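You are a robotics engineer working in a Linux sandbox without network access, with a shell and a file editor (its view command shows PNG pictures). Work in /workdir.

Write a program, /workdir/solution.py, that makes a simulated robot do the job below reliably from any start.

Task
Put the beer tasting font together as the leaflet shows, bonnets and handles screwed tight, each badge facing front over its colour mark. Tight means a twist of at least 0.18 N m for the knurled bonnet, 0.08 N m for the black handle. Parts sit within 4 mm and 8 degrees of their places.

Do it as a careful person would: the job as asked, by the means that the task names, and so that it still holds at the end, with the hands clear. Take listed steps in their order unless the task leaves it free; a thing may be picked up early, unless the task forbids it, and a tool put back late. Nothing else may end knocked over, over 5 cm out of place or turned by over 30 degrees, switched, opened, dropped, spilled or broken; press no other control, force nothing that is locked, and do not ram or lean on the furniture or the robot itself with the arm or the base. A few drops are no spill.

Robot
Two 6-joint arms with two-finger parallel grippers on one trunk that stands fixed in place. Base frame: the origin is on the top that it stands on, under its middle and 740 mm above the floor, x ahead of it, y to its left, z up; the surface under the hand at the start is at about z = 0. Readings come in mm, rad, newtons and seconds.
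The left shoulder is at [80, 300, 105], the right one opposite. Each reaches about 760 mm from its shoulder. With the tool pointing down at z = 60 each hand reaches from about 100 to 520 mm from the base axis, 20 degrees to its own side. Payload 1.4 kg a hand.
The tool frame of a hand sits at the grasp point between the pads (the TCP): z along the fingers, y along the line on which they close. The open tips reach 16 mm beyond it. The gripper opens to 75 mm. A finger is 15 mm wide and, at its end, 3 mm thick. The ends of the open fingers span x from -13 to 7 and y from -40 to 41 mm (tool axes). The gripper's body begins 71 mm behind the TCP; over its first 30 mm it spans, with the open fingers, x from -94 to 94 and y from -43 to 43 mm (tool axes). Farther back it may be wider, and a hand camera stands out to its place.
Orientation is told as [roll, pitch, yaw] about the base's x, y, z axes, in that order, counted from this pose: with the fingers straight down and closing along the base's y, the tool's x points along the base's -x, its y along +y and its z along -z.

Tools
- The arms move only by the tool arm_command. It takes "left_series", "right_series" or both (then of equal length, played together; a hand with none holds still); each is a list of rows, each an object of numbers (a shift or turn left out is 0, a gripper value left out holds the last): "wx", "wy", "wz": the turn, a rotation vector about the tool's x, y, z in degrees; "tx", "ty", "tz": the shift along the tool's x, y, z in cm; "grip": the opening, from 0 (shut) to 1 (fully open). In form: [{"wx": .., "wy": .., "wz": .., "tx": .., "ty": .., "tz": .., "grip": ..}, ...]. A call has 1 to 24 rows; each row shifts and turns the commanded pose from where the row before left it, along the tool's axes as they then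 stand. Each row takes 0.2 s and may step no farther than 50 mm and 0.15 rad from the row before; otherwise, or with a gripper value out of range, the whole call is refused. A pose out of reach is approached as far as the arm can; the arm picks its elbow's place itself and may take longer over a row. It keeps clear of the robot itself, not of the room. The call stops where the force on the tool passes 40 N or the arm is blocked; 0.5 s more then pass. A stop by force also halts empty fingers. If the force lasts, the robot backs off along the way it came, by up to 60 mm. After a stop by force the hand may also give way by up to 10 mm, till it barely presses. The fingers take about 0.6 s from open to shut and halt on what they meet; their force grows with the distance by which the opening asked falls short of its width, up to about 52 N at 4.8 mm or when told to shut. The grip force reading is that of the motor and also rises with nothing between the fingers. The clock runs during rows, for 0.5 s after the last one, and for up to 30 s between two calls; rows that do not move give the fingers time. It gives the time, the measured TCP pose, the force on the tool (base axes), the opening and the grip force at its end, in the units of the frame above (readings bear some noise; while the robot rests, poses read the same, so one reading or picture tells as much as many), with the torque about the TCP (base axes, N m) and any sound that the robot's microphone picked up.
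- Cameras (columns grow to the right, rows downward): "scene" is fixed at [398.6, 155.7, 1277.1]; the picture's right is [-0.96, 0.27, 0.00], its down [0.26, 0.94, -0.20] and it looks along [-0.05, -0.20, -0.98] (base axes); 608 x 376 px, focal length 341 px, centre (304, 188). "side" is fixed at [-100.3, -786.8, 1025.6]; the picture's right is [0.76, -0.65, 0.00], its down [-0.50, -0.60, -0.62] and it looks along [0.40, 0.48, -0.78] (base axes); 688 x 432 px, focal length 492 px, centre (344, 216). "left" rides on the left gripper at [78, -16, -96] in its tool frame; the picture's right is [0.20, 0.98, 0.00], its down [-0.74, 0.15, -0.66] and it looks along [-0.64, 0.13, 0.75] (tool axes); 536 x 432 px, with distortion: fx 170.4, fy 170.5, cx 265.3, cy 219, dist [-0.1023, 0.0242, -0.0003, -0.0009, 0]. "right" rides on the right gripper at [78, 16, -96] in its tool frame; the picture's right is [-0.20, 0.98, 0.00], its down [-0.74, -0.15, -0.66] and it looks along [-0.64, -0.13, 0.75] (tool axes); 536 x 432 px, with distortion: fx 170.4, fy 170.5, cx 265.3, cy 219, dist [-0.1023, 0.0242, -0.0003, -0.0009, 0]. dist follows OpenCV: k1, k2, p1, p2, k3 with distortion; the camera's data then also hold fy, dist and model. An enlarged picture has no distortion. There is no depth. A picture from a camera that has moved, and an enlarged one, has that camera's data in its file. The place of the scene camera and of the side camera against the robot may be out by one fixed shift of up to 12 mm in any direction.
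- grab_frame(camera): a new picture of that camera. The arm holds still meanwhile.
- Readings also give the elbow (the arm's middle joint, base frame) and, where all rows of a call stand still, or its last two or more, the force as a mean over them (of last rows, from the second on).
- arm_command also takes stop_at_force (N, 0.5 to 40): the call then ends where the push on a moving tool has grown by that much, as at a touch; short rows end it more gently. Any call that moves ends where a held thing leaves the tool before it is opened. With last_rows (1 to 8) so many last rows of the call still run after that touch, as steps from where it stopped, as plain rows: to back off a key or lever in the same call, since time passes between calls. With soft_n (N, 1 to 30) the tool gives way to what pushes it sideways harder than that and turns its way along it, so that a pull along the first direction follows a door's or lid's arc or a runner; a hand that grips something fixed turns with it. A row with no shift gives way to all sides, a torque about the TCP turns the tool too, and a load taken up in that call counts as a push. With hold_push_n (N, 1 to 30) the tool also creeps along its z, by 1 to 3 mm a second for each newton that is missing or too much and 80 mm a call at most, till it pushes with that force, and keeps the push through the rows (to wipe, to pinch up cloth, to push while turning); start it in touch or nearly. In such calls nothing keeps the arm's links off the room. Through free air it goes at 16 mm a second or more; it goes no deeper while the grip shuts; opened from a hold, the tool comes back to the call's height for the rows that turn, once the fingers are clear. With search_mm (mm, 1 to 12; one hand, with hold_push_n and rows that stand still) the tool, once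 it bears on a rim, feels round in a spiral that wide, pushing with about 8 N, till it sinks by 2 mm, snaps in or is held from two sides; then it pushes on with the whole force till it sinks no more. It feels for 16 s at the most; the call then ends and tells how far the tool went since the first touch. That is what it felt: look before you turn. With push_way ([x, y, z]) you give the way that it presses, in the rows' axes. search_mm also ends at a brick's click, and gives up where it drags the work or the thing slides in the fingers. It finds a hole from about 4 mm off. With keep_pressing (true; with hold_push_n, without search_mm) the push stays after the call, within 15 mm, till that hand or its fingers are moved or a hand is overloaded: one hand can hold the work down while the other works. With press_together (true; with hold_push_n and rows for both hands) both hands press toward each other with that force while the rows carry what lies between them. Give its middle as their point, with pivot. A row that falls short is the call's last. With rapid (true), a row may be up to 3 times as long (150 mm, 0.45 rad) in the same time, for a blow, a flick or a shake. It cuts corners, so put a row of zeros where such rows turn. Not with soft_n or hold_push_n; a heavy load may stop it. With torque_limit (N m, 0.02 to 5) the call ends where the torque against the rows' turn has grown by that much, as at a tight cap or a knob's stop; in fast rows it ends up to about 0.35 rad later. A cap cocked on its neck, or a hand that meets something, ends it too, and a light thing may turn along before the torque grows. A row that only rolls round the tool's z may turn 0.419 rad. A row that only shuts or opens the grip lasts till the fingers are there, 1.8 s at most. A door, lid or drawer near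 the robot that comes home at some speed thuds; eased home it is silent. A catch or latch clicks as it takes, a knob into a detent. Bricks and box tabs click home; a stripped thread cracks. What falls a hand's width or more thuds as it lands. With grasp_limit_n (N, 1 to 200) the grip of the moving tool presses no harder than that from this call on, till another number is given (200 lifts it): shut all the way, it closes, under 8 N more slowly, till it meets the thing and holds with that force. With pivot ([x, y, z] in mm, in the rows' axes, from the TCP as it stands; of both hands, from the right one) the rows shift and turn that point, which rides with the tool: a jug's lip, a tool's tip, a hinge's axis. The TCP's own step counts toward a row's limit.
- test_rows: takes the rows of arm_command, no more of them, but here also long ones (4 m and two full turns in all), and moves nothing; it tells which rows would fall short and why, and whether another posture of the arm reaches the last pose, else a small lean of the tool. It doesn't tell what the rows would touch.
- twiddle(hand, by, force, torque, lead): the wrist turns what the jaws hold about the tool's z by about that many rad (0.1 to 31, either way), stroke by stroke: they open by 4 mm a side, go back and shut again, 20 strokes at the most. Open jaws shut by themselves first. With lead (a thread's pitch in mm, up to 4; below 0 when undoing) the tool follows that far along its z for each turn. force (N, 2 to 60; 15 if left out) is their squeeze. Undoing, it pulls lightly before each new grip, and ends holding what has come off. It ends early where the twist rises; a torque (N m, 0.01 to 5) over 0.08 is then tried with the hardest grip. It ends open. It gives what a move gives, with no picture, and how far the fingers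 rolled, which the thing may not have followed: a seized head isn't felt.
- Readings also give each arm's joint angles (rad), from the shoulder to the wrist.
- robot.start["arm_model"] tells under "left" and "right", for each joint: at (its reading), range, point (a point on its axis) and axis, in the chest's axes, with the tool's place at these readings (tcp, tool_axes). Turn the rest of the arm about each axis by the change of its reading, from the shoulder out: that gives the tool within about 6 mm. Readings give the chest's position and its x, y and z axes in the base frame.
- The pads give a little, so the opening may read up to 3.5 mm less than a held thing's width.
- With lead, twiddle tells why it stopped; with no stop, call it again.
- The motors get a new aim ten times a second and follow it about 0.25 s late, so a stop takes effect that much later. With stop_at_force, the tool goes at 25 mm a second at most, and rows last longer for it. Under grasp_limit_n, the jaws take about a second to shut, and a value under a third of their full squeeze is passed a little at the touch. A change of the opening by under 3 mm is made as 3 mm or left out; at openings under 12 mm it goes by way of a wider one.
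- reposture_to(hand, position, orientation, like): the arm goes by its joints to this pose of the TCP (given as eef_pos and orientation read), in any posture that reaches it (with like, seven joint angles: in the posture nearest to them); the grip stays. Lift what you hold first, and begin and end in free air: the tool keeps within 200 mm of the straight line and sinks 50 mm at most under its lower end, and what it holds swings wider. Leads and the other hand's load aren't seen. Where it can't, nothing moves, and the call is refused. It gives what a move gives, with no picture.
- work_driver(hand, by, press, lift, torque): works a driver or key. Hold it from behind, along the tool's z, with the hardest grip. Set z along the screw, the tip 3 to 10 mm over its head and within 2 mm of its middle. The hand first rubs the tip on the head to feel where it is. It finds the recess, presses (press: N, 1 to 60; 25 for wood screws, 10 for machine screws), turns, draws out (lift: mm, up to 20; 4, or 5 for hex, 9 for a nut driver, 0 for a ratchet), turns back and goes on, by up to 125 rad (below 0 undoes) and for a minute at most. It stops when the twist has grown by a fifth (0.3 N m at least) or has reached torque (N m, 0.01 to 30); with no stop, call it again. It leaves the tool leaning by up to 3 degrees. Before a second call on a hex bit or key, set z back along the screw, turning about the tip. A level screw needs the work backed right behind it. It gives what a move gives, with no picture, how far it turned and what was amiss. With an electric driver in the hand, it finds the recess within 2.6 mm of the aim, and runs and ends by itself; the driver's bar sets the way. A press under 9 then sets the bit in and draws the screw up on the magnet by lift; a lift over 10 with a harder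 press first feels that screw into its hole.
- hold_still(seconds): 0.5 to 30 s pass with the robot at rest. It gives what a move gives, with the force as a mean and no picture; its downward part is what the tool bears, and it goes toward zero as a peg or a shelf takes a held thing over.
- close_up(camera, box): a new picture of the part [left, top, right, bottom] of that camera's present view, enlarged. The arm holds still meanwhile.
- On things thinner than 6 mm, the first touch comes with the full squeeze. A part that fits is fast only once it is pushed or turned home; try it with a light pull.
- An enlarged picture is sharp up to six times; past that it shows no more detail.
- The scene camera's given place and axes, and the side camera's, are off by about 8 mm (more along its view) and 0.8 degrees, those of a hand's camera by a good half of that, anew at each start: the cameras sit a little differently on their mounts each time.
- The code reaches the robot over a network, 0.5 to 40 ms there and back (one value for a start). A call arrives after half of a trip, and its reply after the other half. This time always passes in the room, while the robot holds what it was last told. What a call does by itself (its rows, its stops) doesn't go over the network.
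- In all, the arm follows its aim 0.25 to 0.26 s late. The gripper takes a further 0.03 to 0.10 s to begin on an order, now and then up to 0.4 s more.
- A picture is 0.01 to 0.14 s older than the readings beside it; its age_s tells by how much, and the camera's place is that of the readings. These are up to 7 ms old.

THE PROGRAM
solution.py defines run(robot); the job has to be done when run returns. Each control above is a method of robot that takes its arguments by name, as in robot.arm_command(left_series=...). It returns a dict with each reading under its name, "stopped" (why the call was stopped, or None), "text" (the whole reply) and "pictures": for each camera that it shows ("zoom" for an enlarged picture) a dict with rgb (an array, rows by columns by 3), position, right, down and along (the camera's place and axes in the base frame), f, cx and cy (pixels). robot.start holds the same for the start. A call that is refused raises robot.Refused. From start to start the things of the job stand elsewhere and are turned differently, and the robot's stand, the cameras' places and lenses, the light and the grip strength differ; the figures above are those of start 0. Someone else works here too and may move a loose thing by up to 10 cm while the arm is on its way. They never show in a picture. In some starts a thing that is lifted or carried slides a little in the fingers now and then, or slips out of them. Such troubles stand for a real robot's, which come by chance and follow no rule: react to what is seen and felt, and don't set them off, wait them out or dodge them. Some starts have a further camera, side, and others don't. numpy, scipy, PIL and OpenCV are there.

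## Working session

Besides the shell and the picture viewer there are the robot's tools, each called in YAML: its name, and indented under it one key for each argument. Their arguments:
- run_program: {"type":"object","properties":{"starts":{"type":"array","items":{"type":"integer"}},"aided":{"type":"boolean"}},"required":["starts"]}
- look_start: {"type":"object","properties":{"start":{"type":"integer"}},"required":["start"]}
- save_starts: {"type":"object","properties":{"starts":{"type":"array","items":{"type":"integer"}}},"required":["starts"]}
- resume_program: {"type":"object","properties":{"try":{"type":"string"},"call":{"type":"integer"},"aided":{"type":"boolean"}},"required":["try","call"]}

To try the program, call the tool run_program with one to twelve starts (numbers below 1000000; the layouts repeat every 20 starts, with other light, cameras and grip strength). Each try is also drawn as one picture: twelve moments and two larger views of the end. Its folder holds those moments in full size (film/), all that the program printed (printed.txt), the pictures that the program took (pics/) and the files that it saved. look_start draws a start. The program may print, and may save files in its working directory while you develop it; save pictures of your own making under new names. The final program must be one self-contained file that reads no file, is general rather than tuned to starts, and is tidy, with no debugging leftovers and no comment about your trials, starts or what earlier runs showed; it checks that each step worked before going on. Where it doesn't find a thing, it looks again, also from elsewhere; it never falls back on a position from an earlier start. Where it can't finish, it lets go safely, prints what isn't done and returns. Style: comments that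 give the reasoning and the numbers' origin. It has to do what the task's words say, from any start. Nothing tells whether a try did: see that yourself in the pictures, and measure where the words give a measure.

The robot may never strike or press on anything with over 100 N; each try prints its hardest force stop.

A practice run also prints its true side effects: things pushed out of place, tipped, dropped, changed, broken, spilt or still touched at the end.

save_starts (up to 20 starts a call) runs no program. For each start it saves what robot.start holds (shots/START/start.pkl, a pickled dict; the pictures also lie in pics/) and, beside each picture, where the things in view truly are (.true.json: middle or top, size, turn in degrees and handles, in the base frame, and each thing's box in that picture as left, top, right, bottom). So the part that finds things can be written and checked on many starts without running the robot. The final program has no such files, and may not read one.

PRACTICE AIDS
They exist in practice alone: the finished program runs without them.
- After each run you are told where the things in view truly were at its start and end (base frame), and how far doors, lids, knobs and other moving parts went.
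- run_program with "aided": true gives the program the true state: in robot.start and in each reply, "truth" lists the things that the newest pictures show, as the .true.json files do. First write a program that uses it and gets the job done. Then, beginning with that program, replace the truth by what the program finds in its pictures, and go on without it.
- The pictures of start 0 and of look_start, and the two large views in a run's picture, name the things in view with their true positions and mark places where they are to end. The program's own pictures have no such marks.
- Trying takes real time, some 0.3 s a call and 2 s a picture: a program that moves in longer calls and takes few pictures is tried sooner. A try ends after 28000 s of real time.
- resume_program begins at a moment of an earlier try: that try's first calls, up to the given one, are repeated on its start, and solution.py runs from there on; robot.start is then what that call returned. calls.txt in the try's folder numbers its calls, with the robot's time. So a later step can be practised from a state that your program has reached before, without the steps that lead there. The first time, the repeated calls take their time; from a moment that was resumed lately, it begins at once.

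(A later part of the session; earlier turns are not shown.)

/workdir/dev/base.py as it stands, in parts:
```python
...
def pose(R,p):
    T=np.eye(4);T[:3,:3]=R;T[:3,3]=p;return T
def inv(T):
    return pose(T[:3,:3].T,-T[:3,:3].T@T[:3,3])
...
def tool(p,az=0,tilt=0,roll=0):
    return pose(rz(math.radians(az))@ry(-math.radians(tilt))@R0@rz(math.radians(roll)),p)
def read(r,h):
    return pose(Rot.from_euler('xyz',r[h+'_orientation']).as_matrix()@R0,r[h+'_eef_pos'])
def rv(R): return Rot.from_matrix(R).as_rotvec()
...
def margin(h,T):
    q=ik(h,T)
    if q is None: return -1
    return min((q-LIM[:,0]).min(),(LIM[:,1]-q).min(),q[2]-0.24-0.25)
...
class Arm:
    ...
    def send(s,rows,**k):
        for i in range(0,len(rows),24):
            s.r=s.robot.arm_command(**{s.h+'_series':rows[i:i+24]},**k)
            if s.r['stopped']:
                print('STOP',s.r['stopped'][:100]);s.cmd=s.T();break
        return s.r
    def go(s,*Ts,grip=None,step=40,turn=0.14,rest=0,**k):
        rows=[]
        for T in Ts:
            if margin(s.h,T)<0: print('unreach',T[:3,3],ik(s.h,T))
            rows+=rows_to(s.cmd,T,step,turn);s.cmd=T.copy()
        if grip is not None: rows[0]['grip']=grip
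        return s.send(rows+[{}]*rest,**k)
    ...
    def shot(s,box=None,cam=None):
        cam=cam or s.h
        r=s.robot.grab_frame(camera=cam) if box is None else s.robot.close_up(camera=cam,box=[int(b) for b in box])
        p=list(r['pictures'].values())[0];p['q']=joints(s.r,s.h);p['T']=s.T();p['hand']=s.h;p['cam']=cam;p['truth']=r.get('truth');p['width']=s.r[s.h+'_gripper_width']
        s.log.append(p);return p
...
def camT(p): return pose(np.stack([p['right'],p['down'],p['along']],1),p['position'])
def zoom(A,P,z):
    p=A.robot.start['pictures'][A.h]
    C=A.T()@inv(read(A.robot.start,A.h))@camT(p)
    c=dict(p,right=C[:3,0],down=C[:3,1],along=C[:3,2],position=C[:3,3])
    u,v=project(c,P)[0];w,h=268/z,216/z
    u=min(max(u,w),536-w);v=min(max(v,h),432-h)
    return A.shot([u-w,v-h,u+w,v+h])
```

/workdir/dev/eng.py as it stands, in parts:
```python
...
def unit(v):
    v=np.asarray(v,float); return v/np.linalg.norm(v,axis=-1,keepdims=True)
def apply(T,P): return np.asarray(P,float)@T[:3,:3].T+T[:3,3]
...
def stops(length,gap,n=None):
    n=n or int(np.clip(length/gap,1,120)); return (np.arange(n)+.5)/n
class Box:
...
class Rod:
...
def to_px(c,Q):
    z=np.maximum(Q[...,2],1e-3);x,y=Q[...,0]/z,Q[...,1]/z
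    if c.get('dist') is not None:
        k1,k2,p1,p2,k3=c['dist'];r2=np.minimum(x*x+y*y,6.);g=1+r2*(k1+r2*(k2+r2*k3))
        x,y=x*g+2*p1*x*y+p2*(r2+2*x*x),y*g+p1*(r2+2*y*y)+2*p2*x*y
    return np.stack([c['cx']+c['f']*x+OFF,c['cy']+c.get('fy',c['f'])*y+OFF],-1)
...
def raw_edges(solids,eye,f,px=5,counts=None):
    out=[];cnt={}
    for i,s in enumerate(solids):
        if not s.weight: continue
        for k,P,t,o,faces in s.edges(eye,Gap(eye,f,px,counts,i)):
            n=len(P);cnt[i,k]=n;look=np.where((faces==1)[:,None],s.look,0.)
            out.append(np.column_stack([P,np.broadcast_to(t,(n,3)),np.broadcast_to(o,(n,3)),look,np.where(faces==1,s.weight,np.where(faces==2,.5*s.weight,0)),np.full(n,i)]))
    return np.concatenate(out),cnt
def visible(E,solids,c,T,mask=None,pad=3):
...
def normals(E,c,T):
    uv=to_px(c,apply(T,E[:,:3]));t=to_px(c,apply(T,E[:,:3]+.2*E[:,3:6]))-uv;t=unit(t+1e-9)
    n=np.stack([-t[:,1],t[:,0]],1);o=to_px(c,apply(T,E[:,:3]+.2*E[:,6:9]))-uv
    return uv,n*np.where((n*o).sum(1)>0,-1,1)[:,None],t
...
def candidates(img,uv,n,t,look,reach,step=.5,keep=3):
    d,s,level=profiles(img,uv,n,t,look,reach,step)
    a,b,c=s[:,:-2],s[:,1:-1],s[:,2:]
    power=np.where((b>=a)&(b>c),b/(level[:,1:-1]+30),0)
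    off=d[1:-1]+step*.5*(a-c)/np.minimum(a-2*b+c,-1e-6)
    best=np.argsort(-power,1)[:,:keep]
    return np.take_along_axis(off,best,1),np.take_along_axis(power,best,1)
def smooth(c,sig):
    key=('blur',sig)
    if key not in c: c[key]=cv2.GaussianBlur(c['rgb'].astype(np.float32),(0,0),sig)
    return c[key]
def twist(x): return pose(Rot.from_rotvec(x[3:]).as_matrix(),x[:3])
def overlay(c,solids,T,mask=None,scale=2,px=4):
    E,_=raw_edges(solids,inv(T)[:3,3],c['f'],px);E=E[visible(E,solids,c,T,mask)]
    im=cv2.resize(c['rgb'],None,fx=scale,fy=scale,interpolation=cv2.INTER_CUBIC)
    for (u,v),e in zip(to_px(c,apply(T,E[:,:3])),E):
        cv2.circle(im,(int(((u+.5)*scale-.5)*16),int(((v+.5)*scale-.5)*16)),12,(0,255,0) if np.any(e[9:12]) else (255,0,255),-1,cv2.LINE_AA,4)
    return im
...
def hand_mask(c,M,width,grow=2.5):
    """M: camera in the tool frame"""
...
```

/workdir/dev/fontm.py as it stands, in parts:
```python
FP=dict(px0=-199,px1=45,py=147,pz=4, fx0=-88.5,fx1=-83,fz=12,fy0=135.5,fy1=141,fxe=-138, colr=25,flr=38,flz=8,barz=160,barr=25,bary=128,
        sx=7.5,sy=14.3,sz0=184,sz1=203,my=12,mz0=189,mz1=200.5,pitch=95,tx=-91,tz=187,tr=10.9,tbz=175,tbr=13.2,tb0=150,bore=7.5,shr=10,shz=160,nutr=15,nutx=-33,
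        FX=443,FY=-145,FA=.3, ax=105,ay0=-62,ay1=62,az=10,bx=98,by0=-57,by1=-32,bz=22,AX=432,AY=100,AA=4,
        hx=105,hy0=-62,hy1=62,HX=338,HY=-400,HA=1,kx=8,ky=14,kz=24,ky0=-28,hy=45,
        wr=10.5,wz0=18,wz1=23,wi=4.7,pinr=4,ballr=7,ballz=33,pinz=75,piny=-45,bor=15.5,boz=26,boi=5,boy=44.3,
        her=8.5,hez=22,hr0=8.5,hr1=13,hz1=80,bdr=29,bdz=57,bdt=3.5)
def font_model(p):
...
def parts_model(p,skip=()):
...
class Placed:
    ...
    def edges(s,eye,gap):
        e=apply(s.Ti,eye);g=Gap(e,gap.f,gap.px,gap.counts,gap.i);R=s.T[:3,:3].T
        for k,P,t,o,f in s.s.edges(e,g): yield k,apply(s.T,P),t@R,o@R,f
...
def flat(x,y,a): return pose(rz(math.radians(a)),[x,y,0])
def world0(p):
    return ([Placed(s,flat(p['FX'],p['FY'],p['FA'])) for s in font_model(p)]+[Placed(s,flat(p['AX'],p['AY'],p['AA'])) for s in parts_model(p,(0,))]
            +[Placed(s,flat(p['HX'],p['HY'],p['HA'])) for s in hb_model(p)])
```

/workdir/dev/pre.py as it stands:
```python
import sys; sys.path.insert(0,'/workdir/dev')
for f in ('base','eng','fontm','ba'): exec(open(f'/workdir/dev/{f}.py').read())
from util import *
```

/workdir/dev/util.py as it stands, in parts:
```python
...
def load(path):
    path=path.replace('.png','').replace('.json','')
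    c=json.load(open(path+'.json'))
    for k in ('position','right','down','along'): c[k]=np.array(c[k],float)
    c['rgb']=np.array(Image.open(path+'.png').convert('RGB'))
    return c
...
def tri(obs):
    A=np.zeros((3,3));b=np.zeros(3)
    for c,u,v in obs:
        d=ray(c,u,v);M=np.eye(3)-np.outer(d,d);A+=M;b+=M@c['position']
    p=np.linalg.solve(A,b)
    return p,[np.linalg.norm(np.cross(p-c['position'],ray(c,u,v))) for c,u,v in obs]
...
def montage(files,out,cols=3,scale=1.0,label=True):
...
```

View /workdir/pics/m1.png

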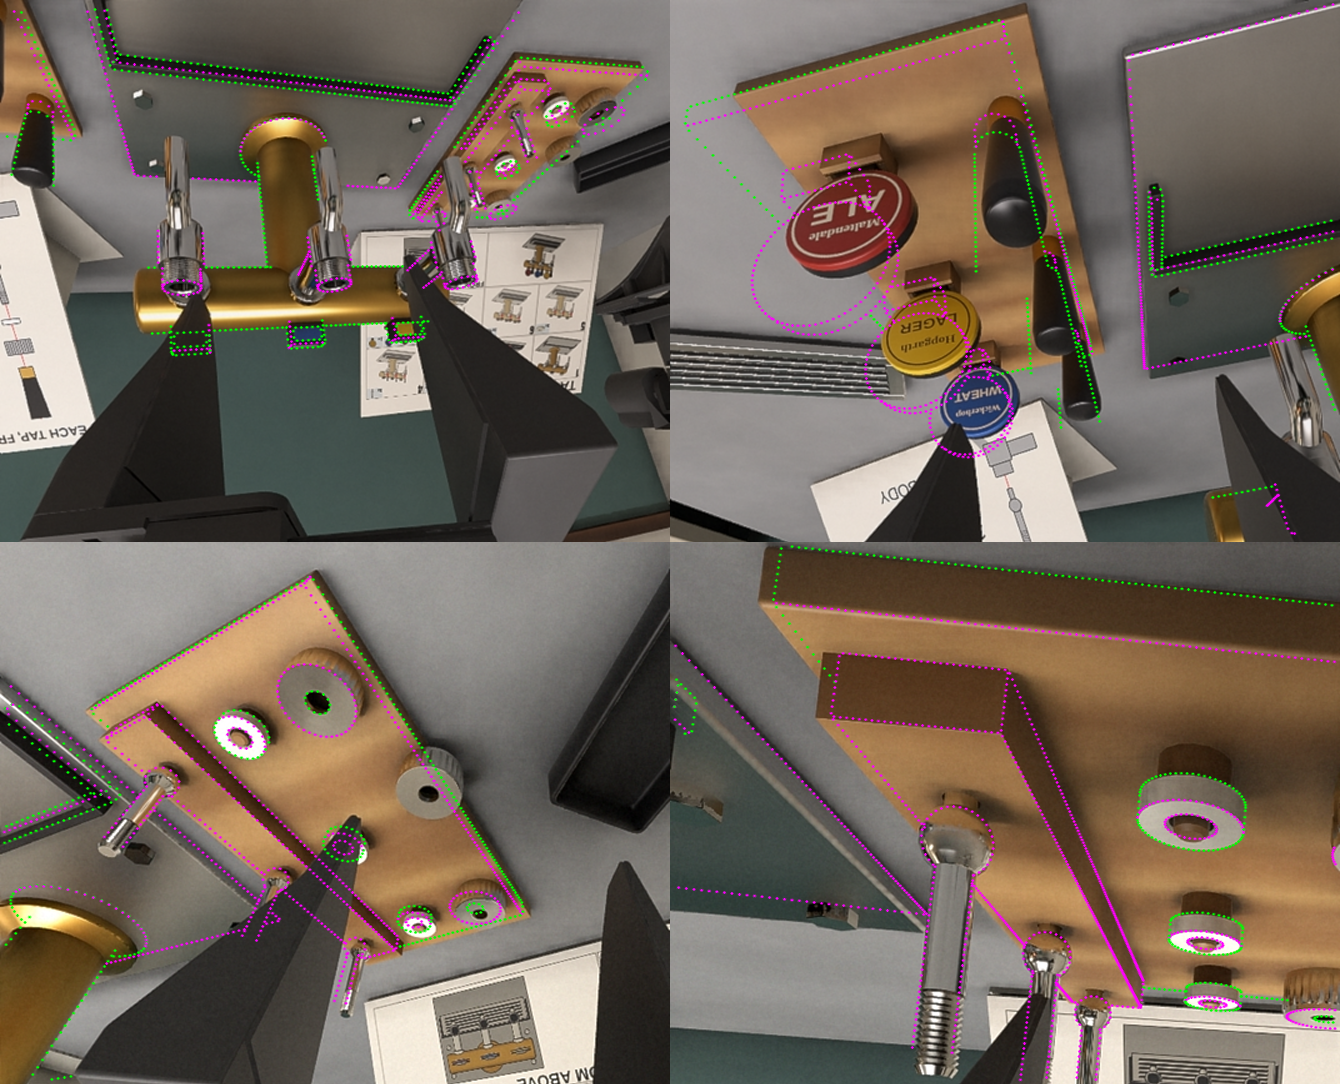

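```bash
cd /workdir; cat > dev/ba.py <<'E'
from scipy.optimize import least_squares
def sig(s):
    if hasattr(s,'T'): return sig(s.s)+tuple(s.T.ravel())
    return tuple(np.concatenate([np.ravel(v).astype(float) for k,v in sorted(s.__dict__.items()) if k in('lo','hi','a','b','r0','r1','c','r','pts')]))
def jac_pose(c,T,P,n):
    Q=apply(T,P);uv=to_px(c,Q)
    G=np.stack([((to_px(c,Q+.01*e)-uv)*n).sum(1)/.01 for e in np.eye(3)],1)
    return uv,G,np.hstack([G,np.cross(Q,G)])
def ba(views,model,P,free,sched=(12,8,5,3,2,2,1.5),psig=3.,fixed_poses=(),verbose=True,px=5):
    P=dict(P);P0=dict(P);nv=len(views);N=6*nv+len(free)
    for reach in sched:
        S=model(P);sg=[sig(s) for s in S];Sp=[model({**P,k:P[k]+.05}) for k in free]
        ch=[[i for i,s in enumerate(sp) if s.weight and sig(s)!=sg[i]] for sp in Sp]
        data=[]
        for vi,v in enumerate(views):
            for c,m in zip(v['pics'],v['masks']):
                T=v['T'];eye=inv(T)[:3,3];E,cnt=raw_edges(S,eye,c['f'],px);ok=visible(E,S,c,T,m)
                if ok.sum()<3: continue
                e=E[ok];uv,n,t=normals(e,c,T);rc=reach*max(1,c['f']/400)
                off,pw=candidates(smooth(c,max(.7,rc/8)),uv,n,t,e[:,9:12],rc)
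                uv,G,Jp=jac_pose(c,T,e[:,:3],n);J=np.zeros((len(e),N));J[:,6*vi:6*vi+6]=Jp
                for a,sp in enumerate(Sp):
                    D=np.zeros((len(E),3))
                    for i in ch[a]:
                        rows=E[:,13]==i
                        if not ok[rows].any(): continue
                        X=np.concatenate([p for _,p,*_ in sp[i].edges(eye,Gap(eye,c['f'],px,cnt,i))])
                        if len(X)==rows.sum(): D[rows]=(X-E[rows,:3])/.05
                    J[:,6*nv+a]=((D[ok]@T[:3,:3].T)*G).sum(1)
                data.append((J,off,pw,e[:,12],rc))
        x=np.zeros(N)
        for it in range(8):
            H=np.zeros((N,N));g=np.zeros(N);allr=[]
            for J,off,pw,w0,rc in data:
                s=rc*(.6 if it<3 else .3);d=off-(J@x)[:,None]
                sc=np.minimum(pw,.12)*np.exp(-.5*(d/s)**2);b=sc.argmax(1);i=np.arange(len(b))
                r=d[i,b];w1=np.clip((pw[i,b]-.01)/.05,0,1)*w0;w=w1/(1+(r/s)**2)**2
                H+=J.T@(J*w[:,None]);g+=J.T@(off[i,b]*w);allr.append((r,w1))
            for a,k in enumerate(free):
                H[6*nv+a,6*nv+a]+=4/psig**2;g[6*nv+a]-=(P[k]-P0[k])/psig**2*4
            H[np.arange(N),np.arange(N)]+=np.r_[np.tile([.02]*3+[300]*3,nv),np.zeros(len(free))]
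            for vi in fixed_poses: H[6*vi:6*vi+6,6*vi:6*vi+6]+=np.eye(6)*1e12
            x=np.linalg.solve(H,g)
        for vi,v in enumerate(views): v['T']=twist(x[6*vi:6*vi+6])@v['T']
        for a,k in enumerate(free): P[k]+=x[6*nv+a]
    if verbose:
        print(reach,' '.join(f"{np.median(np.abs(r[w>.4])):.2f}" if (w>.4).any() else '-' for r,w in allr))
        sd=np.sqrt(np.diag(np.linalg.inv(H)))[6*nv:]*2
        print(' '.join(f"{k}={P[k]:.2f}"+(f"({s:.1f})" if s>.45 else '') for k,s in zip(free,sd)))
    return P
def pnp(T,obs):
    def f(x): return np.concatenate([to_px(c,apply(twist(x*[1,1,1,.005,.005,.005])@T,np.array(P,float)))-uv for c,P,uv in obs]+[x*.05])
    r=least_squares(f,np.zeros(6));print('pnp',np.abs(r.fun).max());return twist(r.x*[1,1,1,.005,.005,.005])@T
def mount0(c): return inv(c['T'])@camT(c)
E
cat > dev/t1.py <<'E'
exec(open('dev/pre.py').read())
L=pickle.load(open('runs/004_start0/log.pkl','rb'))
P,Ts=pickle.load(open('dev/font2.pkl','rb'))
def view(ids,T): return dict(pics=[L[i] for i in ids],T=T,masks=[hand_mask(L[i],mount0(L[i]),75,5) for i in ids])
sc=[load(f'runs/002_start0/pics/{k}_zoom') for k in ('008','009')]
ids=([12,13,14,15,16],[19,20],[17,18],[10,11],[21,22],None,[0,1,2,3,4],[5,6,7])
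F=flat(P['FX'],P['FY'],P['FA'])
V=[view(ids[k],Ts[k]@F) for k in range(5)]+[dict(pics=sc[:1],T=Ts[5]@F,masks=[None])]
fk_=[k for k in list(FP)[:list(FP).index('FX')] if k not in('pz','pitch','tb0','nutr','nutx','bore','tbz','sz0','bary','flz')]
P.update(pitch=95,flz=8,flr=42)
P=ba(V,font_model,P,fk_,sched=(6,4,4,3,3,2,2,1.5))
A=flat(P['AX'],P['AY'],P['AA'])
W=[view(ids[k],Ts[k]@A) for k in (6,7)]+[dict(pics=sc[1:],T=inv(camT(sc[1]))@A,masks=[None])]
def o(c,P,u,v): return (c,P,np.array([u,v]))
W[2]['T']=pnp(W[2]['T'],[o(sc[1],(-75,0,23),430,588-432),o(sc[1],(75,0,23),200,667-432),o(sc[1],(-75,44,26),454,656-432),o(sc[1],(75,44,26),222,736-432)])
P.update(wr=10.5,wi=5,bor=15.5,boy=44.3,piny=-45,by0=-60,ay0=-65,ay1=63,pinr=4,ballr=7,wz1=23,boz=26)
m=lambda p:parts_model(p,(0,))
ba(W,m,P,[],sched=(8,6,4),verbose=False)
P=ba(W,m,P,'ax ay0 ay1 bx by0 by1 bz wr wz1 wi pinr ballr ballz piny bor boz boi boy'.split(),sched=(8,6,4,4,3,3,2,2,1.5))
pickle.dump((P,[v['T'] for v in V],[v['T'] for v in W]),open('dev/font3.pkl','wb'))
print(inv(V[5]['T'])@W[2]['T'])
ims=[overlay(L[14],font_model(P),V[0]['T'],scale=1),overlay(sc[0],font_model(P),V[5]['T'],scale=1),overlay(L[20],font_model(P),V[1]['T'],scale=1)]+[overlay(c,m(P),W[k]['T'],scale=1) for c,k in ((L[1],0),(L[6],1),(sc[1],2))]
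montage(ims,'pics/m1.png',3)
E
time python3 dev/t1.py
```

```text
1.5 0.29 0.23 0.21 0.18 0.18 0.16 0.14 0.23 0.22 0.23 0.25 0.19 0.13 0.27
px0=-194.71 px1=51.23(0.5) py=147.55 fx0=-82.25 fx1=-77.01 fz=12.75 fy0=135.79 fy1=140.90 fxe=-133.30(0.5) colr=27.36 flr=43.15 barz=163.82 barr=26.49 sx=7.32 sy=14.50 sz1=208.62(0.5) my=12.17 mz0=194.44(0.5) mz1=205.87(0.5) tx=-89.72 tz=191.53(0.6) tr=10.90 tbr=13.17 shr=8.96 shz=160.58(0.7)
pnp 0.6049995356805551
1.5 0.34 0.23 0.28 0.19 0.26 0.26 0.22 0.22 0.47
ax=110.10 ay0=-66.73 ay1=63.06 bx=100.79 by0=-60.93 by1=-30.47 bz=21.78 wr=10.75 wz1=23.23 wi=5.25 pinr=3.85 ballr=6.07 ballz=29.09 piny=-45.63 bor=15.91 boz=26.16 boi=5.04 boy=44.98
[[  1.    -0.06   0.02 -15.03]
 [  0.06   0.99  -0.08 250.79]
 [ -0.01   0.08   1.    -6.47]
 [  0.     0.     0.     1.  ]]
real	0m7.836s
user	0m9.302s
sys	0m0.516s
```

View /workdir/pics/m1.png

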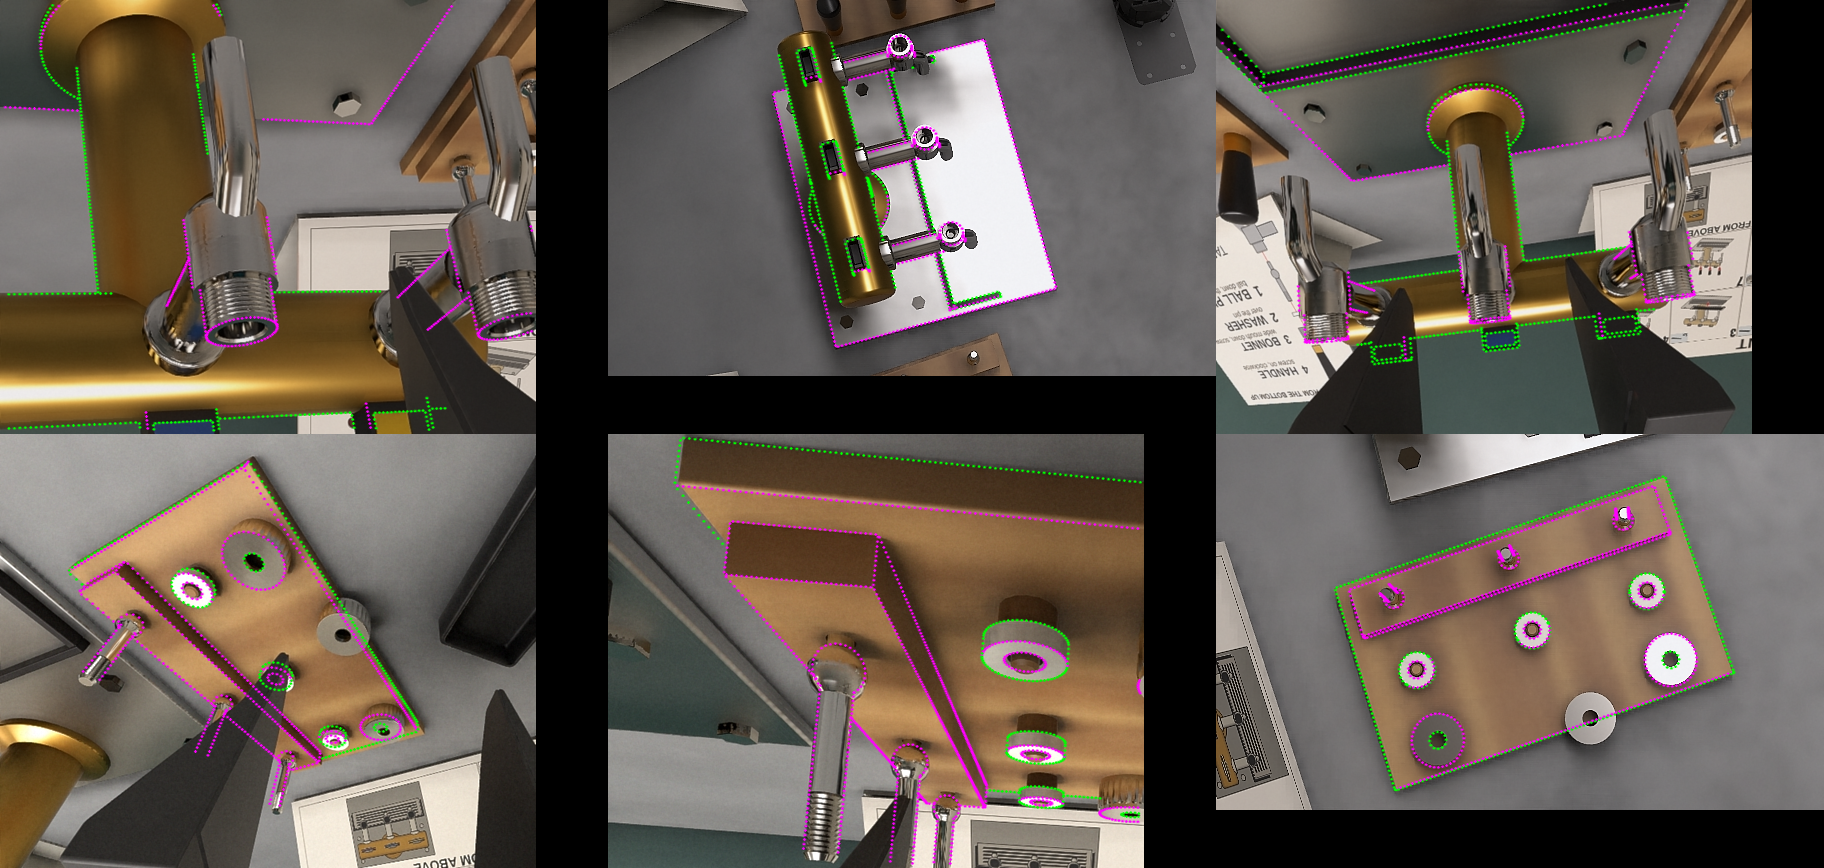

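```bash
cd /workdir; cat >> dev/eng.py <<'E'
class Line:
    def __init__(s,a,b,out,look=ANY,weight=1.): s.a,s.b,s.out,s.look,s.weight=np.array(a,float),np.array(b,float),np.array(out,float),look,weight
    def edges(s,eye,gap):
        t=stops(np.linalg.norm(s.b-s.a),gap((s.a+s.b)/2,0),gap.n(0))
        yield 0,s.a+np.outer(t,s.b-s.a),unit(s.b-s.a),s.out,np.ones(len(t),int)
    def hides(s,eye,D): return np.zeros(len(D),bool)
E
cat > dev/t2.py <<'E'
exec(open('dev/pre.py').read())
logs=[pickle.load(open(f,'rb')) for f in sorted(glob.glob('runs/005*/log.pkl'))]
def tips(c):
    g=cv2.GaussianBlur(c['rgb'].mean(2).astype(np.float32),(0,0),1);m=(g<0.55*np.median(g[:100])).astype(np.uint8)
    n,l,st,_=cv2.connectedComponentsWithStats(m[:300]);o=[]
    for k in np.argsort(-st[1:,4])[:2]+1:
        if st[k,4]<1500: continue
        ys,xs=np.nonzero(l==k);t=ys<=ys.min()+1;o.append((xs[t].mean(),ys.min()))
    return sorted(o)
for L in logs:
    obs=[]
    for c in L[1:5]:
        t=tips(c);w=c['width']
        if len(t)==2 and w>5: obs+=[(c,(0,-w/2-1,16),np.array(t[0])),(c,(0,w/2+1,16),np.array(t[1]))]
    T0=inv(mount0(L[1]))
    def f(x): return np.concatenate([to_px(c,apply(T0,np.array(P)-x))-uv for c,P,uv in obs])
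    r=least_squares(f,np.zeros(3));print(len(obs),r.x,np.abs(r.fun).max())
    L[1]['M']=pose(np.eye(3),r.x)@mount0(L[1])
L=logs[0];M=L[1]['M']
def tr(pts):
    o=[]
    for i,s,u,v in pts:
        c=dict(L[i]);c.update(right=M[:3,0],down=M[:3,1],along=M[:3,2],position=M[:3,3]-[0,s*c['width']/2,0]);o.append((c,u,v))
    return tri(o)[0]
print('kink -y',tr([(1,-1,69,174),(3,-1,726-536,187),(4,-1,1310-1072,196)]))
print('kink +y',tr([(1,1,432,219),(3,1,864-536,209),(4,1,1352-1072,202)]))
print('base -y',tr([(3,-1,586-536,343),(4,-1,1189-1072,350)]))
print('base +y',tr([(3,1,955-536,350),(4,1,1440-1072,347)]))
pickle.dump([L[1]['M'] for L in logs],open('dev/m0.pkl','wb'))
E
python3 dev/t2.py
```

```text
6 [-2.83  3.05  2.2 ] 1.8696174405981765
6 [ 22.03   9.27 -53.52] 37.63729815691664
4 [  62.11   19.7  -120.72] 50.8069679810222
6 [-17.04  -8.02   2.18] 108.6513206605552
6 [-3.39 -1.74  1.08] 1.5437212276267473
4 [-19.15  -4.54  13.69] 31.27739666547555
kink -y [  0.56  -5.56 -11.47]
kink +y [  1.51   5.88 -11.44]
base -y [  7.96 -22.1  -56.91]
base +y [  4.82  19.11 -49.42]
```

```bash
cd /workdir; cat >> dev/fontm.py <<'E'
GP=dict(x1=7,t1=2.2,x2=8,t2=5.7,z2=-11.4,x3=10,t3=20,xb0=-5,yb0=0,xb1=-42,yb1=1.,xa=10,ya=2.5,ya0=0,zt=16)
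def finger_model(p,width,ycam):
    g=type('o',(),p);S=[];w=width/2
    for s in (-1,1):
        def P(x,y,z): return (x,s*(w+y),z)
        def mid(a,b,t): return np.array(a)*(1-t)+np.array(b)*t
        a,b,c=P(g.x1,g.t1,15),P(g.x2,g.t2,g.z2),P(g.x3,g.t3,-48)
        inner=s*ycam<w-5;outer=s*ycam>w+5;near=s*ycam>w-5
        S+=[Line(mid(a,b,.05),mid(a,b,.92),(0,s,0),DARK,1.*(not near)),Line(mid(b,c,.08),c,(0,s,0),DARK,1.),
            Line(P(g.xb0,g.yb0,14),P(g.xb1,g.yb1,-38),(0,-s,0),DARK,1.*(inner and width>10)),
            Line(P(g.x1,g.ya0,14),P(g.xa,g.ya,-48),(0,-s,0),DARK,1.*(outer and width>10))]
        S+=[Line(P(g.x1,y,g.zt),P(g.x1,y+.3,g.zt),(0,0,1),DARK,2.) for y in (.6,1.1)]
    return S
E
cat > dev/t2.py <<'E'
exec(open('dev/pre.py').read())
logs=[pickle.load(open(f,'rb')) for f in sorted(glob.glob('runs/005*/log.pkl'))]
def coarse(pics,M):
    best=[]
    G=np.stack(np.meshgrid(*[np.arange(-12,12.1,1.)]*3),-1).reshape(-1,3);sc=np.zeros(len(G));T=inv(M)
    for c in pics:
        S=finger_model(GP,c['width'],M[1,3]);E,_=raw_edges(S,M[:3,3],c['f'],12);uv,n,t=normals(E,c,T)
        g=np.log(smooth(c,2.5).mean(2)+10);gy,gx=np.gradient(g)
        U=to_px(c,apply(T,E[None,:,:3]-G[:,None])).round().astype(int);x=U[...,0].clip(0,535);y=U[...,1].clip(0,431)
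        sc+=(np.clip(-(gx[y,x]*n[:,0]+gy[y,x]*n[:,1]),-.02,.06)*E[:,12]).sum(1)
    return pose(np.eye(3),G[sc.argmax()])@M
V=[]
for L in logs:
    for k in (1,):
        pics=L[k:k+4];M0=mount0(pics[0]);M=coarse(pics,M0);print(M[:3,3])
        V.append(dict(pics=pics,T=inv(M),M0=M0))
P=dict(GP);free=[k for k in GP if k not in('x1','zt')];nv=len(V)
for reach in (6,4,3,2,1.5,1.5):
    rows=[]
    for vi,v in enumerate(V):
        T=v['T'];eye=inv(T)[:3,3]
        for c in v['pics']:
            S=finger_model(P,c['width'],eye[1]);E,cnt=raw_edges(S,eye,c['f'],4);ok=visible(E,S,c,T);e=E[ok];uv,n,t=normals(e,c,T)
            off,pw=candidates(smooth(c,.8),uv,n,t,e[:,9:12],reach);uv,G,Jp=jac_pose(c,T,e[:,:3],n);J=np.zeros((len(e),6*nv+len(free)));J[:,6*vi:6*vi+6]=Jp
            for a,k in enumerate(free):
                D=(raw_edges(finger_model({**P,k:P[k]+.01},c['width'],eye[1]),eye,c['f'],4,cnt)[0]-E)[ok,:3]/.01;J[:,6*nv+a]=((D@T[:3,:3].T)*G).sum(1)
            rows.append((J,off[:,0],np.clip((pw[:,0]-.02)/.05,0,1)*e[:,12],np.full(len(e),vi),e[:,13]))
    J,o,w0,vv,ss=[np.concatenate(a) for a in zip(*rows)];x=np.zeros(J.shape[1])
    for it in range(5):
        w=w0/(1+((o-J@x)/(reach/3))**2)**2/.3**2/4;H=J.T@(J*w[:,None]);g=J.T@(o*w)
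        for vi,v in enumerate(V):
            d=rv(v['T'][:3,:3]@v['M0'][:3,:3]);k=np.arange(3)+6*vi+3;H[k,k]+=1/.006**2;g[k]-=d/.006**2
        H+=np.eye(len(H))*.01;x=np.linalg.solve(H,g)
    for vi,v in enumerate(V): v['T']=twist(x[6*vi:6*vi+6])@v['T']
    for a,k in enumerate(free): P[k]+=x[6*nv+a]
r=o-J@x;sd=np.sqrt(np.diag(np.linalg.inv(H)))
print(' '.join(f"{k}={P[k]:.2f}({s:.2f})" for k,s in zip(free,sd[6*nv:])))
print([round(np.median(np.abs(r[(ss==s)&(w0>.5)])),2) for s in np.unique(ss)])
for v in V: M=inv(v['T']);print(M[:3,3],np.degrees(rv(M[:3,:3]@v['M0'][:3,:3].T)))
montage([overlay(V[k]['pics'][j],finger_model(P,V[k]['pics'][j]['width'],inv(V[k]['T'])[1,3]),V[k]['T'],scale=1) for k,j in ((1,0),(2,2),(5,3))],'pics/m1.png',3)
E
python3 dev/t2.py
```

```text
[ 83.99 -13.72 -97.2 ]
[ 72.51 -13.47 -90.2 ]
[ 82.51 -15.57 -87.21]
[  80.58  -20.31 -104.5 ]
[ 84.14 -18.48 -99.14]
[ 72.93 -19.32 -89.21]
t1=3.34(0.04) x2=9.58(0.13) t2=7.16(0.05) z2=-15.94(0.17) x3=11.60(0.18) t3=19.45(0.07) xb0=-6.17(0.27) yb0=-0.31(0.04) xb1=-50.52(0.37) yb1=2.22(0.04) xa=15.33(1.18) ya=2.42(0.06) ya0=-0.75(0.03)
[np.float64(0.2), np.float64(0.18), np.float64(0.17), np.float64(0.11), np.float64(0.36), np.float64(0.39), np.float64(0.29), np.float64(0.21), np.float64(0.32), np.float64(0.28), np.float64(0.34)]
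[ 85.8  -13.5  -98.51] [ 0.25 -0.08  0.22]
[ 73.77 -11.72 -89.02] [ 0.55 -0.35  0.54]
[ 82.08 -14.46 -87.1 ] [0.62 0.45 0.26]
[  82.35  -18.02 -105.32] [ 1.06 -0.16  0.43]
[  84.94  -16.16 -100.05] [1.08 0.11 0.41]
[ 73.84 -17.53 -89.53] [1.46 0.03 0.18]
```

View /workdir/pics/m1.png

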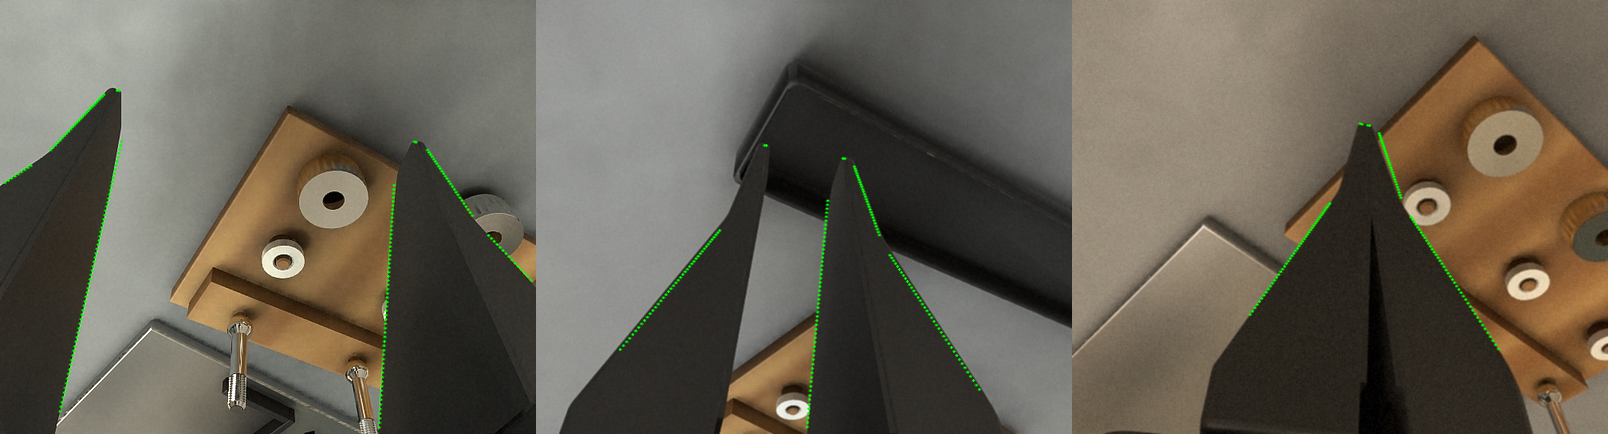

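```bash
cd /workdir; cat > dev/coll.py <<'E'
def sdf(s,P):
    if isinstance(s,Placed): return sdf(s.s,apply(s.Ti,P))
    if isinstance(s,Box):
        d=np.maximum(s.lo-P,P-s.hi);return np.linalg.norm(np.maximum(d,0),axis=1)+np.minimum(d.max(1),0)
    if isinstance(s,Ball): return np.linalg.norm(P-s.c,axis=1)-s.r
    h=(P-s.a)@s.u;r=np.linalg.norm(P-s.a-np.outer(h,s.u),axis=1)-(s.r0+(s.r1-s.r0)*np.clip(h/s.L,0,1));h=np.maximum(-h,h-s.L)
    return np.hypot(np.maximum(r,0),np.maximum(h,0))+np.minimum(np.maximum(r,h),0)
def hand_points(width):
    P=[]
    for z in (16,8,0,-10,-20,-30,-40,-50,-60,-68):
        x0=np.interp(-z,[-16,40,52,64],[-6,-48,-58,-88]);x1=np.interp(-z,[-16,68],[7,13]);t=np.interp(-z,[-16,16,50],[3.3,7.5,26])
        for x in np.linspace(x0,x1,int((x1-x0)/12)+2):
            for y in (0,t): P+=[(x,s*(width/2+y),z,0) for s in (-1,1)]
    P+=[(x,y,-85,15) for x in np.linspace(-75,0,5) for y in (-35,0,35)]
    P+=[(-44,0,z,r) for z,r in ((-115,32),(-140,32),(-166,40),(-200,45),(-240,45))]
    P+=[(90,0,-108,32),(55,0,-120,22),(20,0,-132,22)]
    return np.array(P,float)
def clearance(T,width,solids):
    H=hand_points(width);P=apply(T,H[:,:3])
    return min([(sdf(s,P)-H[:,3]).min() for s in solids]+[(P[:,2]-H[:,3]).min()])
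def lerp(A,B,t): return pose(A[:3,:3]@Rot.from_rotvec(t*rv(A[:3,:3].T@B[:3,:3])).as_matrix(),A[:3,3]*(1-t)+B[:3,3]*t)
E
cat > dev/e5.py <<'E'
def run(robot):
    L=Arm(robot,'left');R=Arm(robot,'right');rng=np.random.default_rng(1)
    P=dict(FP,colr=27,barr=27,barz=164,tz=192,sz1=209,FX=447,FY=-151)
    S=world0(P)+[Rod((0,0,0),(0,0,700),60),Box((520,200,0),(800,700,350)),Box((520,-800,0),(800,-330,350)),Box((250,200,0),(480,450,25))]
    park={'left':tool([230,330,170],-10,20),'right':tool([230,-400,180],10,20)}
    R.go(park['right'])
    for A,s in ((L,1),(R,-1)):
        A.go(tool([180,s*300,170],0,15),tool([150,s*100,110],-s*75,0),rest=1)
        for g in (1,0.6,0.25,0):
            A.send([dict(grip=g),{}])
            zoom(A,(A.T()@[0,0,-15,1])[:3],2.6);A.log[-1]['cal']=1
        A.send([dict(grip=1)]);A.go(tool([200,s*100,200],-s*45,30))
        n=0;t=0
        while n<22 and t<20000:
            t+=1
            p=rng.uniform([180,-330 if s<0 else -260,60],[440,50 if s<0 else 150,300]);T=tool(p,rng.uniform(-75,75),rng.uniform(5,75),rng.uniform(-10,10) if n%3 else 0)
            if margin(A.h,T)<.08: continue
            c=T@[78,-16*s,-96,1];d=unit(np.array([400,-151,130])-c[:3])
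            if d@(T[:3,:3]@unit([-.42,0,.9]))<.8 or np.linalg.norm(np.array([400,-151,130])-c[:3])>380: continue
            if not all(margin(A.h,X)>.05 and clearance(X,75,S)>28 for X in [lerp(A.cmd,T,k) for k in np.linspace(.08,1,12)]): continue
            A.go(T,rest=1);n+=1
            A.shot();A.log[-1]['cmd']=T;zoom(A,[400,-151,130],2.2);A.log[-1]['n']=A.log[-2]['n']=n
        print(n,t)
        A.go(pose(A.cmd[:3,:3],A.cmd[:3,3]+[-40,0,40]),tool([200,s*200,260],-s*20,50),park[A.h])
    pickle.dump(L.log+R.log,open('log.pkl','wb'))
E
cat dev/base.py dev/eng.py dev/fontm.py dev/coll.py dev/e5.py > solution.py; sed -i "s/'fontm','ba'/'fontm','coll','ba'/" dev/pre.py
```

```text
(no output)
```

run_program:
  starts: [0,20,40,60]

```text
start 0: the program ran to its end; ended at 109 s after 157 calls; force stops 0; side effects: none; picture: runs/008_start0/film.png
truly, at the start (base frame, mm): ball pin middle [359.0, 50.0, 43.0], turned -86.0 degrees; nylon washer middle [357.0, 95.0, 21.0], turned -86.0 degrees; yellow beer badge middle [338.0, -428.0, 48.0], turned -89.0 degrees; ball pin middle [434.0, 55.0, 43.0], turned -86.0 degrees; nylon washer middle [432.0, 100.0, 21.0], turned -86.0 degrees; blue beer badge middle [413.0, -427.0, 48.0], turned -89.0 degrees; ball pin middle [509.0, 60.0, 43.0], turned -86.0 degrees; nylon washer middle [506.0, 105.0, 21.0], turned -86.0 degrees; red beer badge middle [263.0, -429.0, 48.0], turned -89.0 degrees; narrow drip tray middle [361.0, 325.0, 11.0], turned 136.0 degrees; drip grid middle [372.0, -618.0, 7.0], turned -114.0 degrees; knurled bonnet middle [354.0, 139.0, 18.0], turned -86.0 degrees; black handle middle [262.0, -356.0, 48.0], turned -89.0 degrees; knurled bonnet middle [411.0, 161.0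, 18.0], turned -167.0 degrees; black handle middle [337.0, -355.0, 48.0], turned -89.0 degrees; knurled bonnet middle [504.0, 149.0, 18.0], turned -86.0 degrees
truly, at the end (base frame, mm): ball pin middle [359.0, 50.0, 43.0], turned -86.0 degrees; nylon washer middle [357.0, 95.0, 21.0], turned -86.0 degrees; yellow beer badge middle [338.0, -428.0, 48.0], turned -89.0 degrees; ball pin middle [434.0, 55.0, 43.0], turned -86.0 degrees; nylon washer middle [432.0, 100.0, 21.0], turned -86.0 degrees; blue beer badge middle [413.0, -427.0, 48.0], turned -89.0 degrees; ball pin middle [509.0, 60.0, 43.0], turned -86.0 degrees; nylon washer middle [506.0, 105.0, 21.0], turned -86.0 degrees; red beer badge middle [263.0, -429.0, 48.0], turned -89.0 degrees; narrow drip tray middle [361.0, 325.0, 11.0], turned 136.0 degrees; drip grid middle [372.0, -618.0, 7.0], turned -114.0 degrees; knurled bonnet middle [354.0, 139.0, 18.0], turned -86.0 degrees; black handle middle [262.0, -356.0, 48.0], turned -89.0 degrees; knurled bonnet middle [411.0, 161.0, 18.0], turned -167.0 degrees; black handle middle [337.0, -355.0, 48.0], turned -89.0 degrees; knurled bonnet middle [504.0, 149.0, 18.0], turned -86.0 degrees
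22 465
22 157

start 20: the program ran to its end; ended at 107 s after 157 calls; force stops 0; side effects: none; picture: runs/008_start20/film.png
truly, at the start (base frame, mm): ball pin middle [359.0, 50.0, 43.0], turned -86.0 degrees; nylon washer middle [357.0, 95.0, 21.0], turned -86.0 degrees; yellow beer badge middle [338.0, -428.0, 48.0], turned -89.0 degrees; ball pin middle [434.0, 55.0, 43.0], turned -86.0 degrees; nylon washer middle [432.0, 100.0, 21.0], turned -86.0 degrees; blue beer badge middle [413.0, -427.0, 48.0], turned -89.0 degrees; ball pin middle [509.0, 60.0, 43.0], turned -86.0 degrees; nylon washer middle [506.0, 105.0, 21.0], turned -86.0 degrees; red beer badge middle [263.0, -429.0, 48.0], turned -89.0 degrees; narrow drip tray middle [361.0, 325.0, 11.0], turned 136.0 degrees; drip grid middle [372.0, -618.0, 7.0], turned -114.0 degrees; knurled bonnet middle [354.0, 139.0, 18.0], turned -86.0 degrees; black handle middle [262.0, -356.0, 48.0], turned -89.0 degrees; knurled bonnet middle [411.0, 161.0, 18.0], turned -167.0 degrees; black handle middle [337.0, -355.0, 48.0], turned -89.0 degrees; knurled bonnet middle [504.0, 149.0, 18.0], turned -86.0 degrees
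truly, at the end (base frame, mm): ball pin middle [359.0, 50.0, 43.0], turned -86.0 degrees; nylon washer middle [357.0, 95.0, 21.0], turned -86.0 degrees; yellow beer badge middle [338.0, -428.0, 48.0], turned -89.0 degrees; ball pin middle [434.0, 55.0, 43.0], turned -86.0 degrees; nylon washer middle [432.0, 100.0, 21.0], turned -86.0 degrees; blue beer badge middle [413.0, -427.0, 48.0], turned -89.0 degrees; ball pin middle [509.0, 60.0, 43.0], turned -86.0 degrees; nylon washer middle [506.0, 105.0, 21.0], turned -86.0 degrees; red beer badge middle [263.0, -429.0, 48.0], turned -89.0 degrees; narrow drip tray middle [361.0, 325.0, 11.0], turned 136.0 degrees; drip grid middle [372.0, -618.0, 7.0], turned -114.0 degrees; knurled bonnet middle [354.0, 139.0, 18.0], turned -86.0 degrees; black handle middle [262.0, -356.0, 48.0], turned -89.0 degrees; knurled bonnet middle [411.0, 161.0, 18.0], turned -167.0 degrees; black handle middle [337.0, -355.0, 48.0], turned -89.0 degrees; knurled bonnet middle [504.0, 149.0, 18.0], turned -86.0 degrees
22 465
22 157

start 40: the program ran to its end; ended at 109 s after 157 calls; force stops 0; side effects: none; picture: runs/008_start40/film.png
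truly, at the start (base frame, mm): ball pin middle [359.0, 50.0, 43.0], turned -86.0 degrees; nylon washer middle [357.0, 95.0, 21.0], turned -86.0 degrees; yellow beer badge middle [338.0, -428.0, 48.0], turned -89.0 degrees; ball pin middle [434.0, 55.0, 43.0], turned -86.0 degrees; nylon washer middle [432.0, 100.0, 21.0], turned -86.0 degrees; blue beer badge middle [413.0, -427.0, 48.0], turned -89.0 degrees; ball pin middle [509.0, 60.0, 43.0], turned -86.0 degrees; nylon washer middle [506.0, 105.0, 21.0], turned -86.0 degrees; red beer badge middle [263.0, -429.0, 48.0], turned -89.0 degrees; narrow drip tray middle [361.0, 325.0, 11.0], turned 136.0 degrees; drip grid middle [372.0, -618.0, 7.0], turned -114.0 degrees; knurled bonnet middle [354.0, 139.0, 18.0], turned -86.0 degrees; black handle middle [262.0, -356.0, 48.0], turned -89.0 degrees; knurled bonnet middle [411.0, 161.0, 18.0], turned -167.0 degrees; black handle middle [337.0, -355.0, 48.0], turned -89.0 degrees; knurled bonnet middle [504.0, 149.0, 18.0], turned -86.0 degrees
truly, at the end (base frame, mm): ball pin middle [359.0, 50.0, 43.0], turned -86.0 degrees; nylon washer middle [357.0, 95.0, 21.0], turned -86.0 degrees; yellow beer badge middle [338.0, -428.0, 48.0], turned -89.0 degrees; ball pin middle [434.0, 55.0, 43.0], turned -86.0 degrees; nylon washer middle [432.0, 100.0, 21.0], turned -86.0 degrees; blue beer badge middle [413.0, -427.0, 48.0], turned -89.0 degrees; ball pin middle [509.0, 60.0, 43.0], turned -86.0 degrees; nylon washer middle [506.0, 105.0, 21.0], turned -86.0 degrees; red beer badge middle [263.0, -429.0, 48.0], turned -89.0 degrees; narrow drip tray middle [361.0, 325.0, 11.0], turned 136.0 degrees; drip grid middle [372.0, -618.0, 7.0], turned -114.0 degrees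; knurled bonnet middle [354.0, 139.0, 18.0], turned -86.0 degrees; black handle middle [262.0, -356.0, 48.0], turned -89.0 degrees; knurled bonnet middle [411.0, 161.0, 18.0], turned -167.0 degrees; black handle middle [337.0, -355.0, 48.0], turned -89.0 degrees; knurled bonnet middle [504.0, 149.0, 18.0], turned -86.0 degrees
22 465
22 157

start 60: the program ran to its end; ended at 107 s after 157 calls; force stops 0; side effects: none; picture: runs/008_start60/film.png
truly, at the start (base frame, mm): ball pin middle [359.0, 50.0, 43.0], turned -86.0 degrees; nylon washer middle [357.0, 95.0, 21.0], turned -86.0 degrees; yellow beer badge middle [338.0, -428.0, 48.0], turned -89.0 degrees; ball pin middle [434.0, 55.0, 43.0], turned -86.0 degrees; nylon washer middle [432.0, 100.0, 21.0], turned -86.0 degrees; blue beer badge middle [413.0, -427.0, 48.0], turned -89.0 degrees; ball pin middle [509.0, 60.0, 43.0], turned -86.0 degrees; nylon washer middle [506.0, 105.0, 21.0], turned -86.0 degrees; red beer badge middle [263.0, -429.0, 48.0], turned -89.0 degrees; narrow drip tray middle [361.0, 325.0, 11.0], turned 136.0 degrees; drip grid middle [372.0, -618.0, 7.0], turned -114.0 degrees; knurled bonnet middle [354.0, 139.0, 18.0], turned -86.0 degrees; black handle middle [262.0, -356.0, 48.0], turned -89.0 degrees; knurled bonnet middle [411.0, 161.0, 18.0], turned -167.0 degrees; black handle middle [337.0, -355.0, 48.0], turned -89.0 degrees; knurled bonnet middle [504.0, 149.0, 18.0], turned -86.0 degrees
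truly, at the end (base frame, mm): ball pin middle [359.0, 50.0, 43.0], turned -86.0 degrees; nylon washer middle [357.0, 95.0, 21.0], turned -86.0 degrees; yellow beer badge middle [338.0, -428.0, 48.0], turned -89.0 degrees; ball pin middle [434.0, 55.0, 43.0], turned -86.0 degrees; nylon washer middle [432.0, 100.0, 21.0], turned -86.0 degrees; blue beer badge middle [413.0, -427.0, 48.0], turned -89.0 degrees; ball pin middle [509.0, 60.0, 43.0], turned -86.0 degrees; nylon washer middle [506.0, 105.0, 21.0], turned -86.0 degrees; red beer badge middle [263.0, -429.0, 48.0], turned -89.0 degrees; narrow drip tray middle [361.0, 325.0, 11.0], turned 136.0 degrees; drip grid middle [372.0, -618.0, 7.0], turned -114.0 degrees; knurled bonnet middle [354.0, 139.0, 18.0], turned -86.0 degrees; black handle middle [262.0, -356.0, 48.0], turned -89.0 degrees; knurled bonnet middle [411.0, 161.0, 18.0], turned -167.0 degrees; black handle middle [337.0, -355.0, 48.0], turned -89.0 degrees; knurled bonnet middle [504.0, 149.0, 18.0], turned -86.0 degrees
22 465
22 157
```

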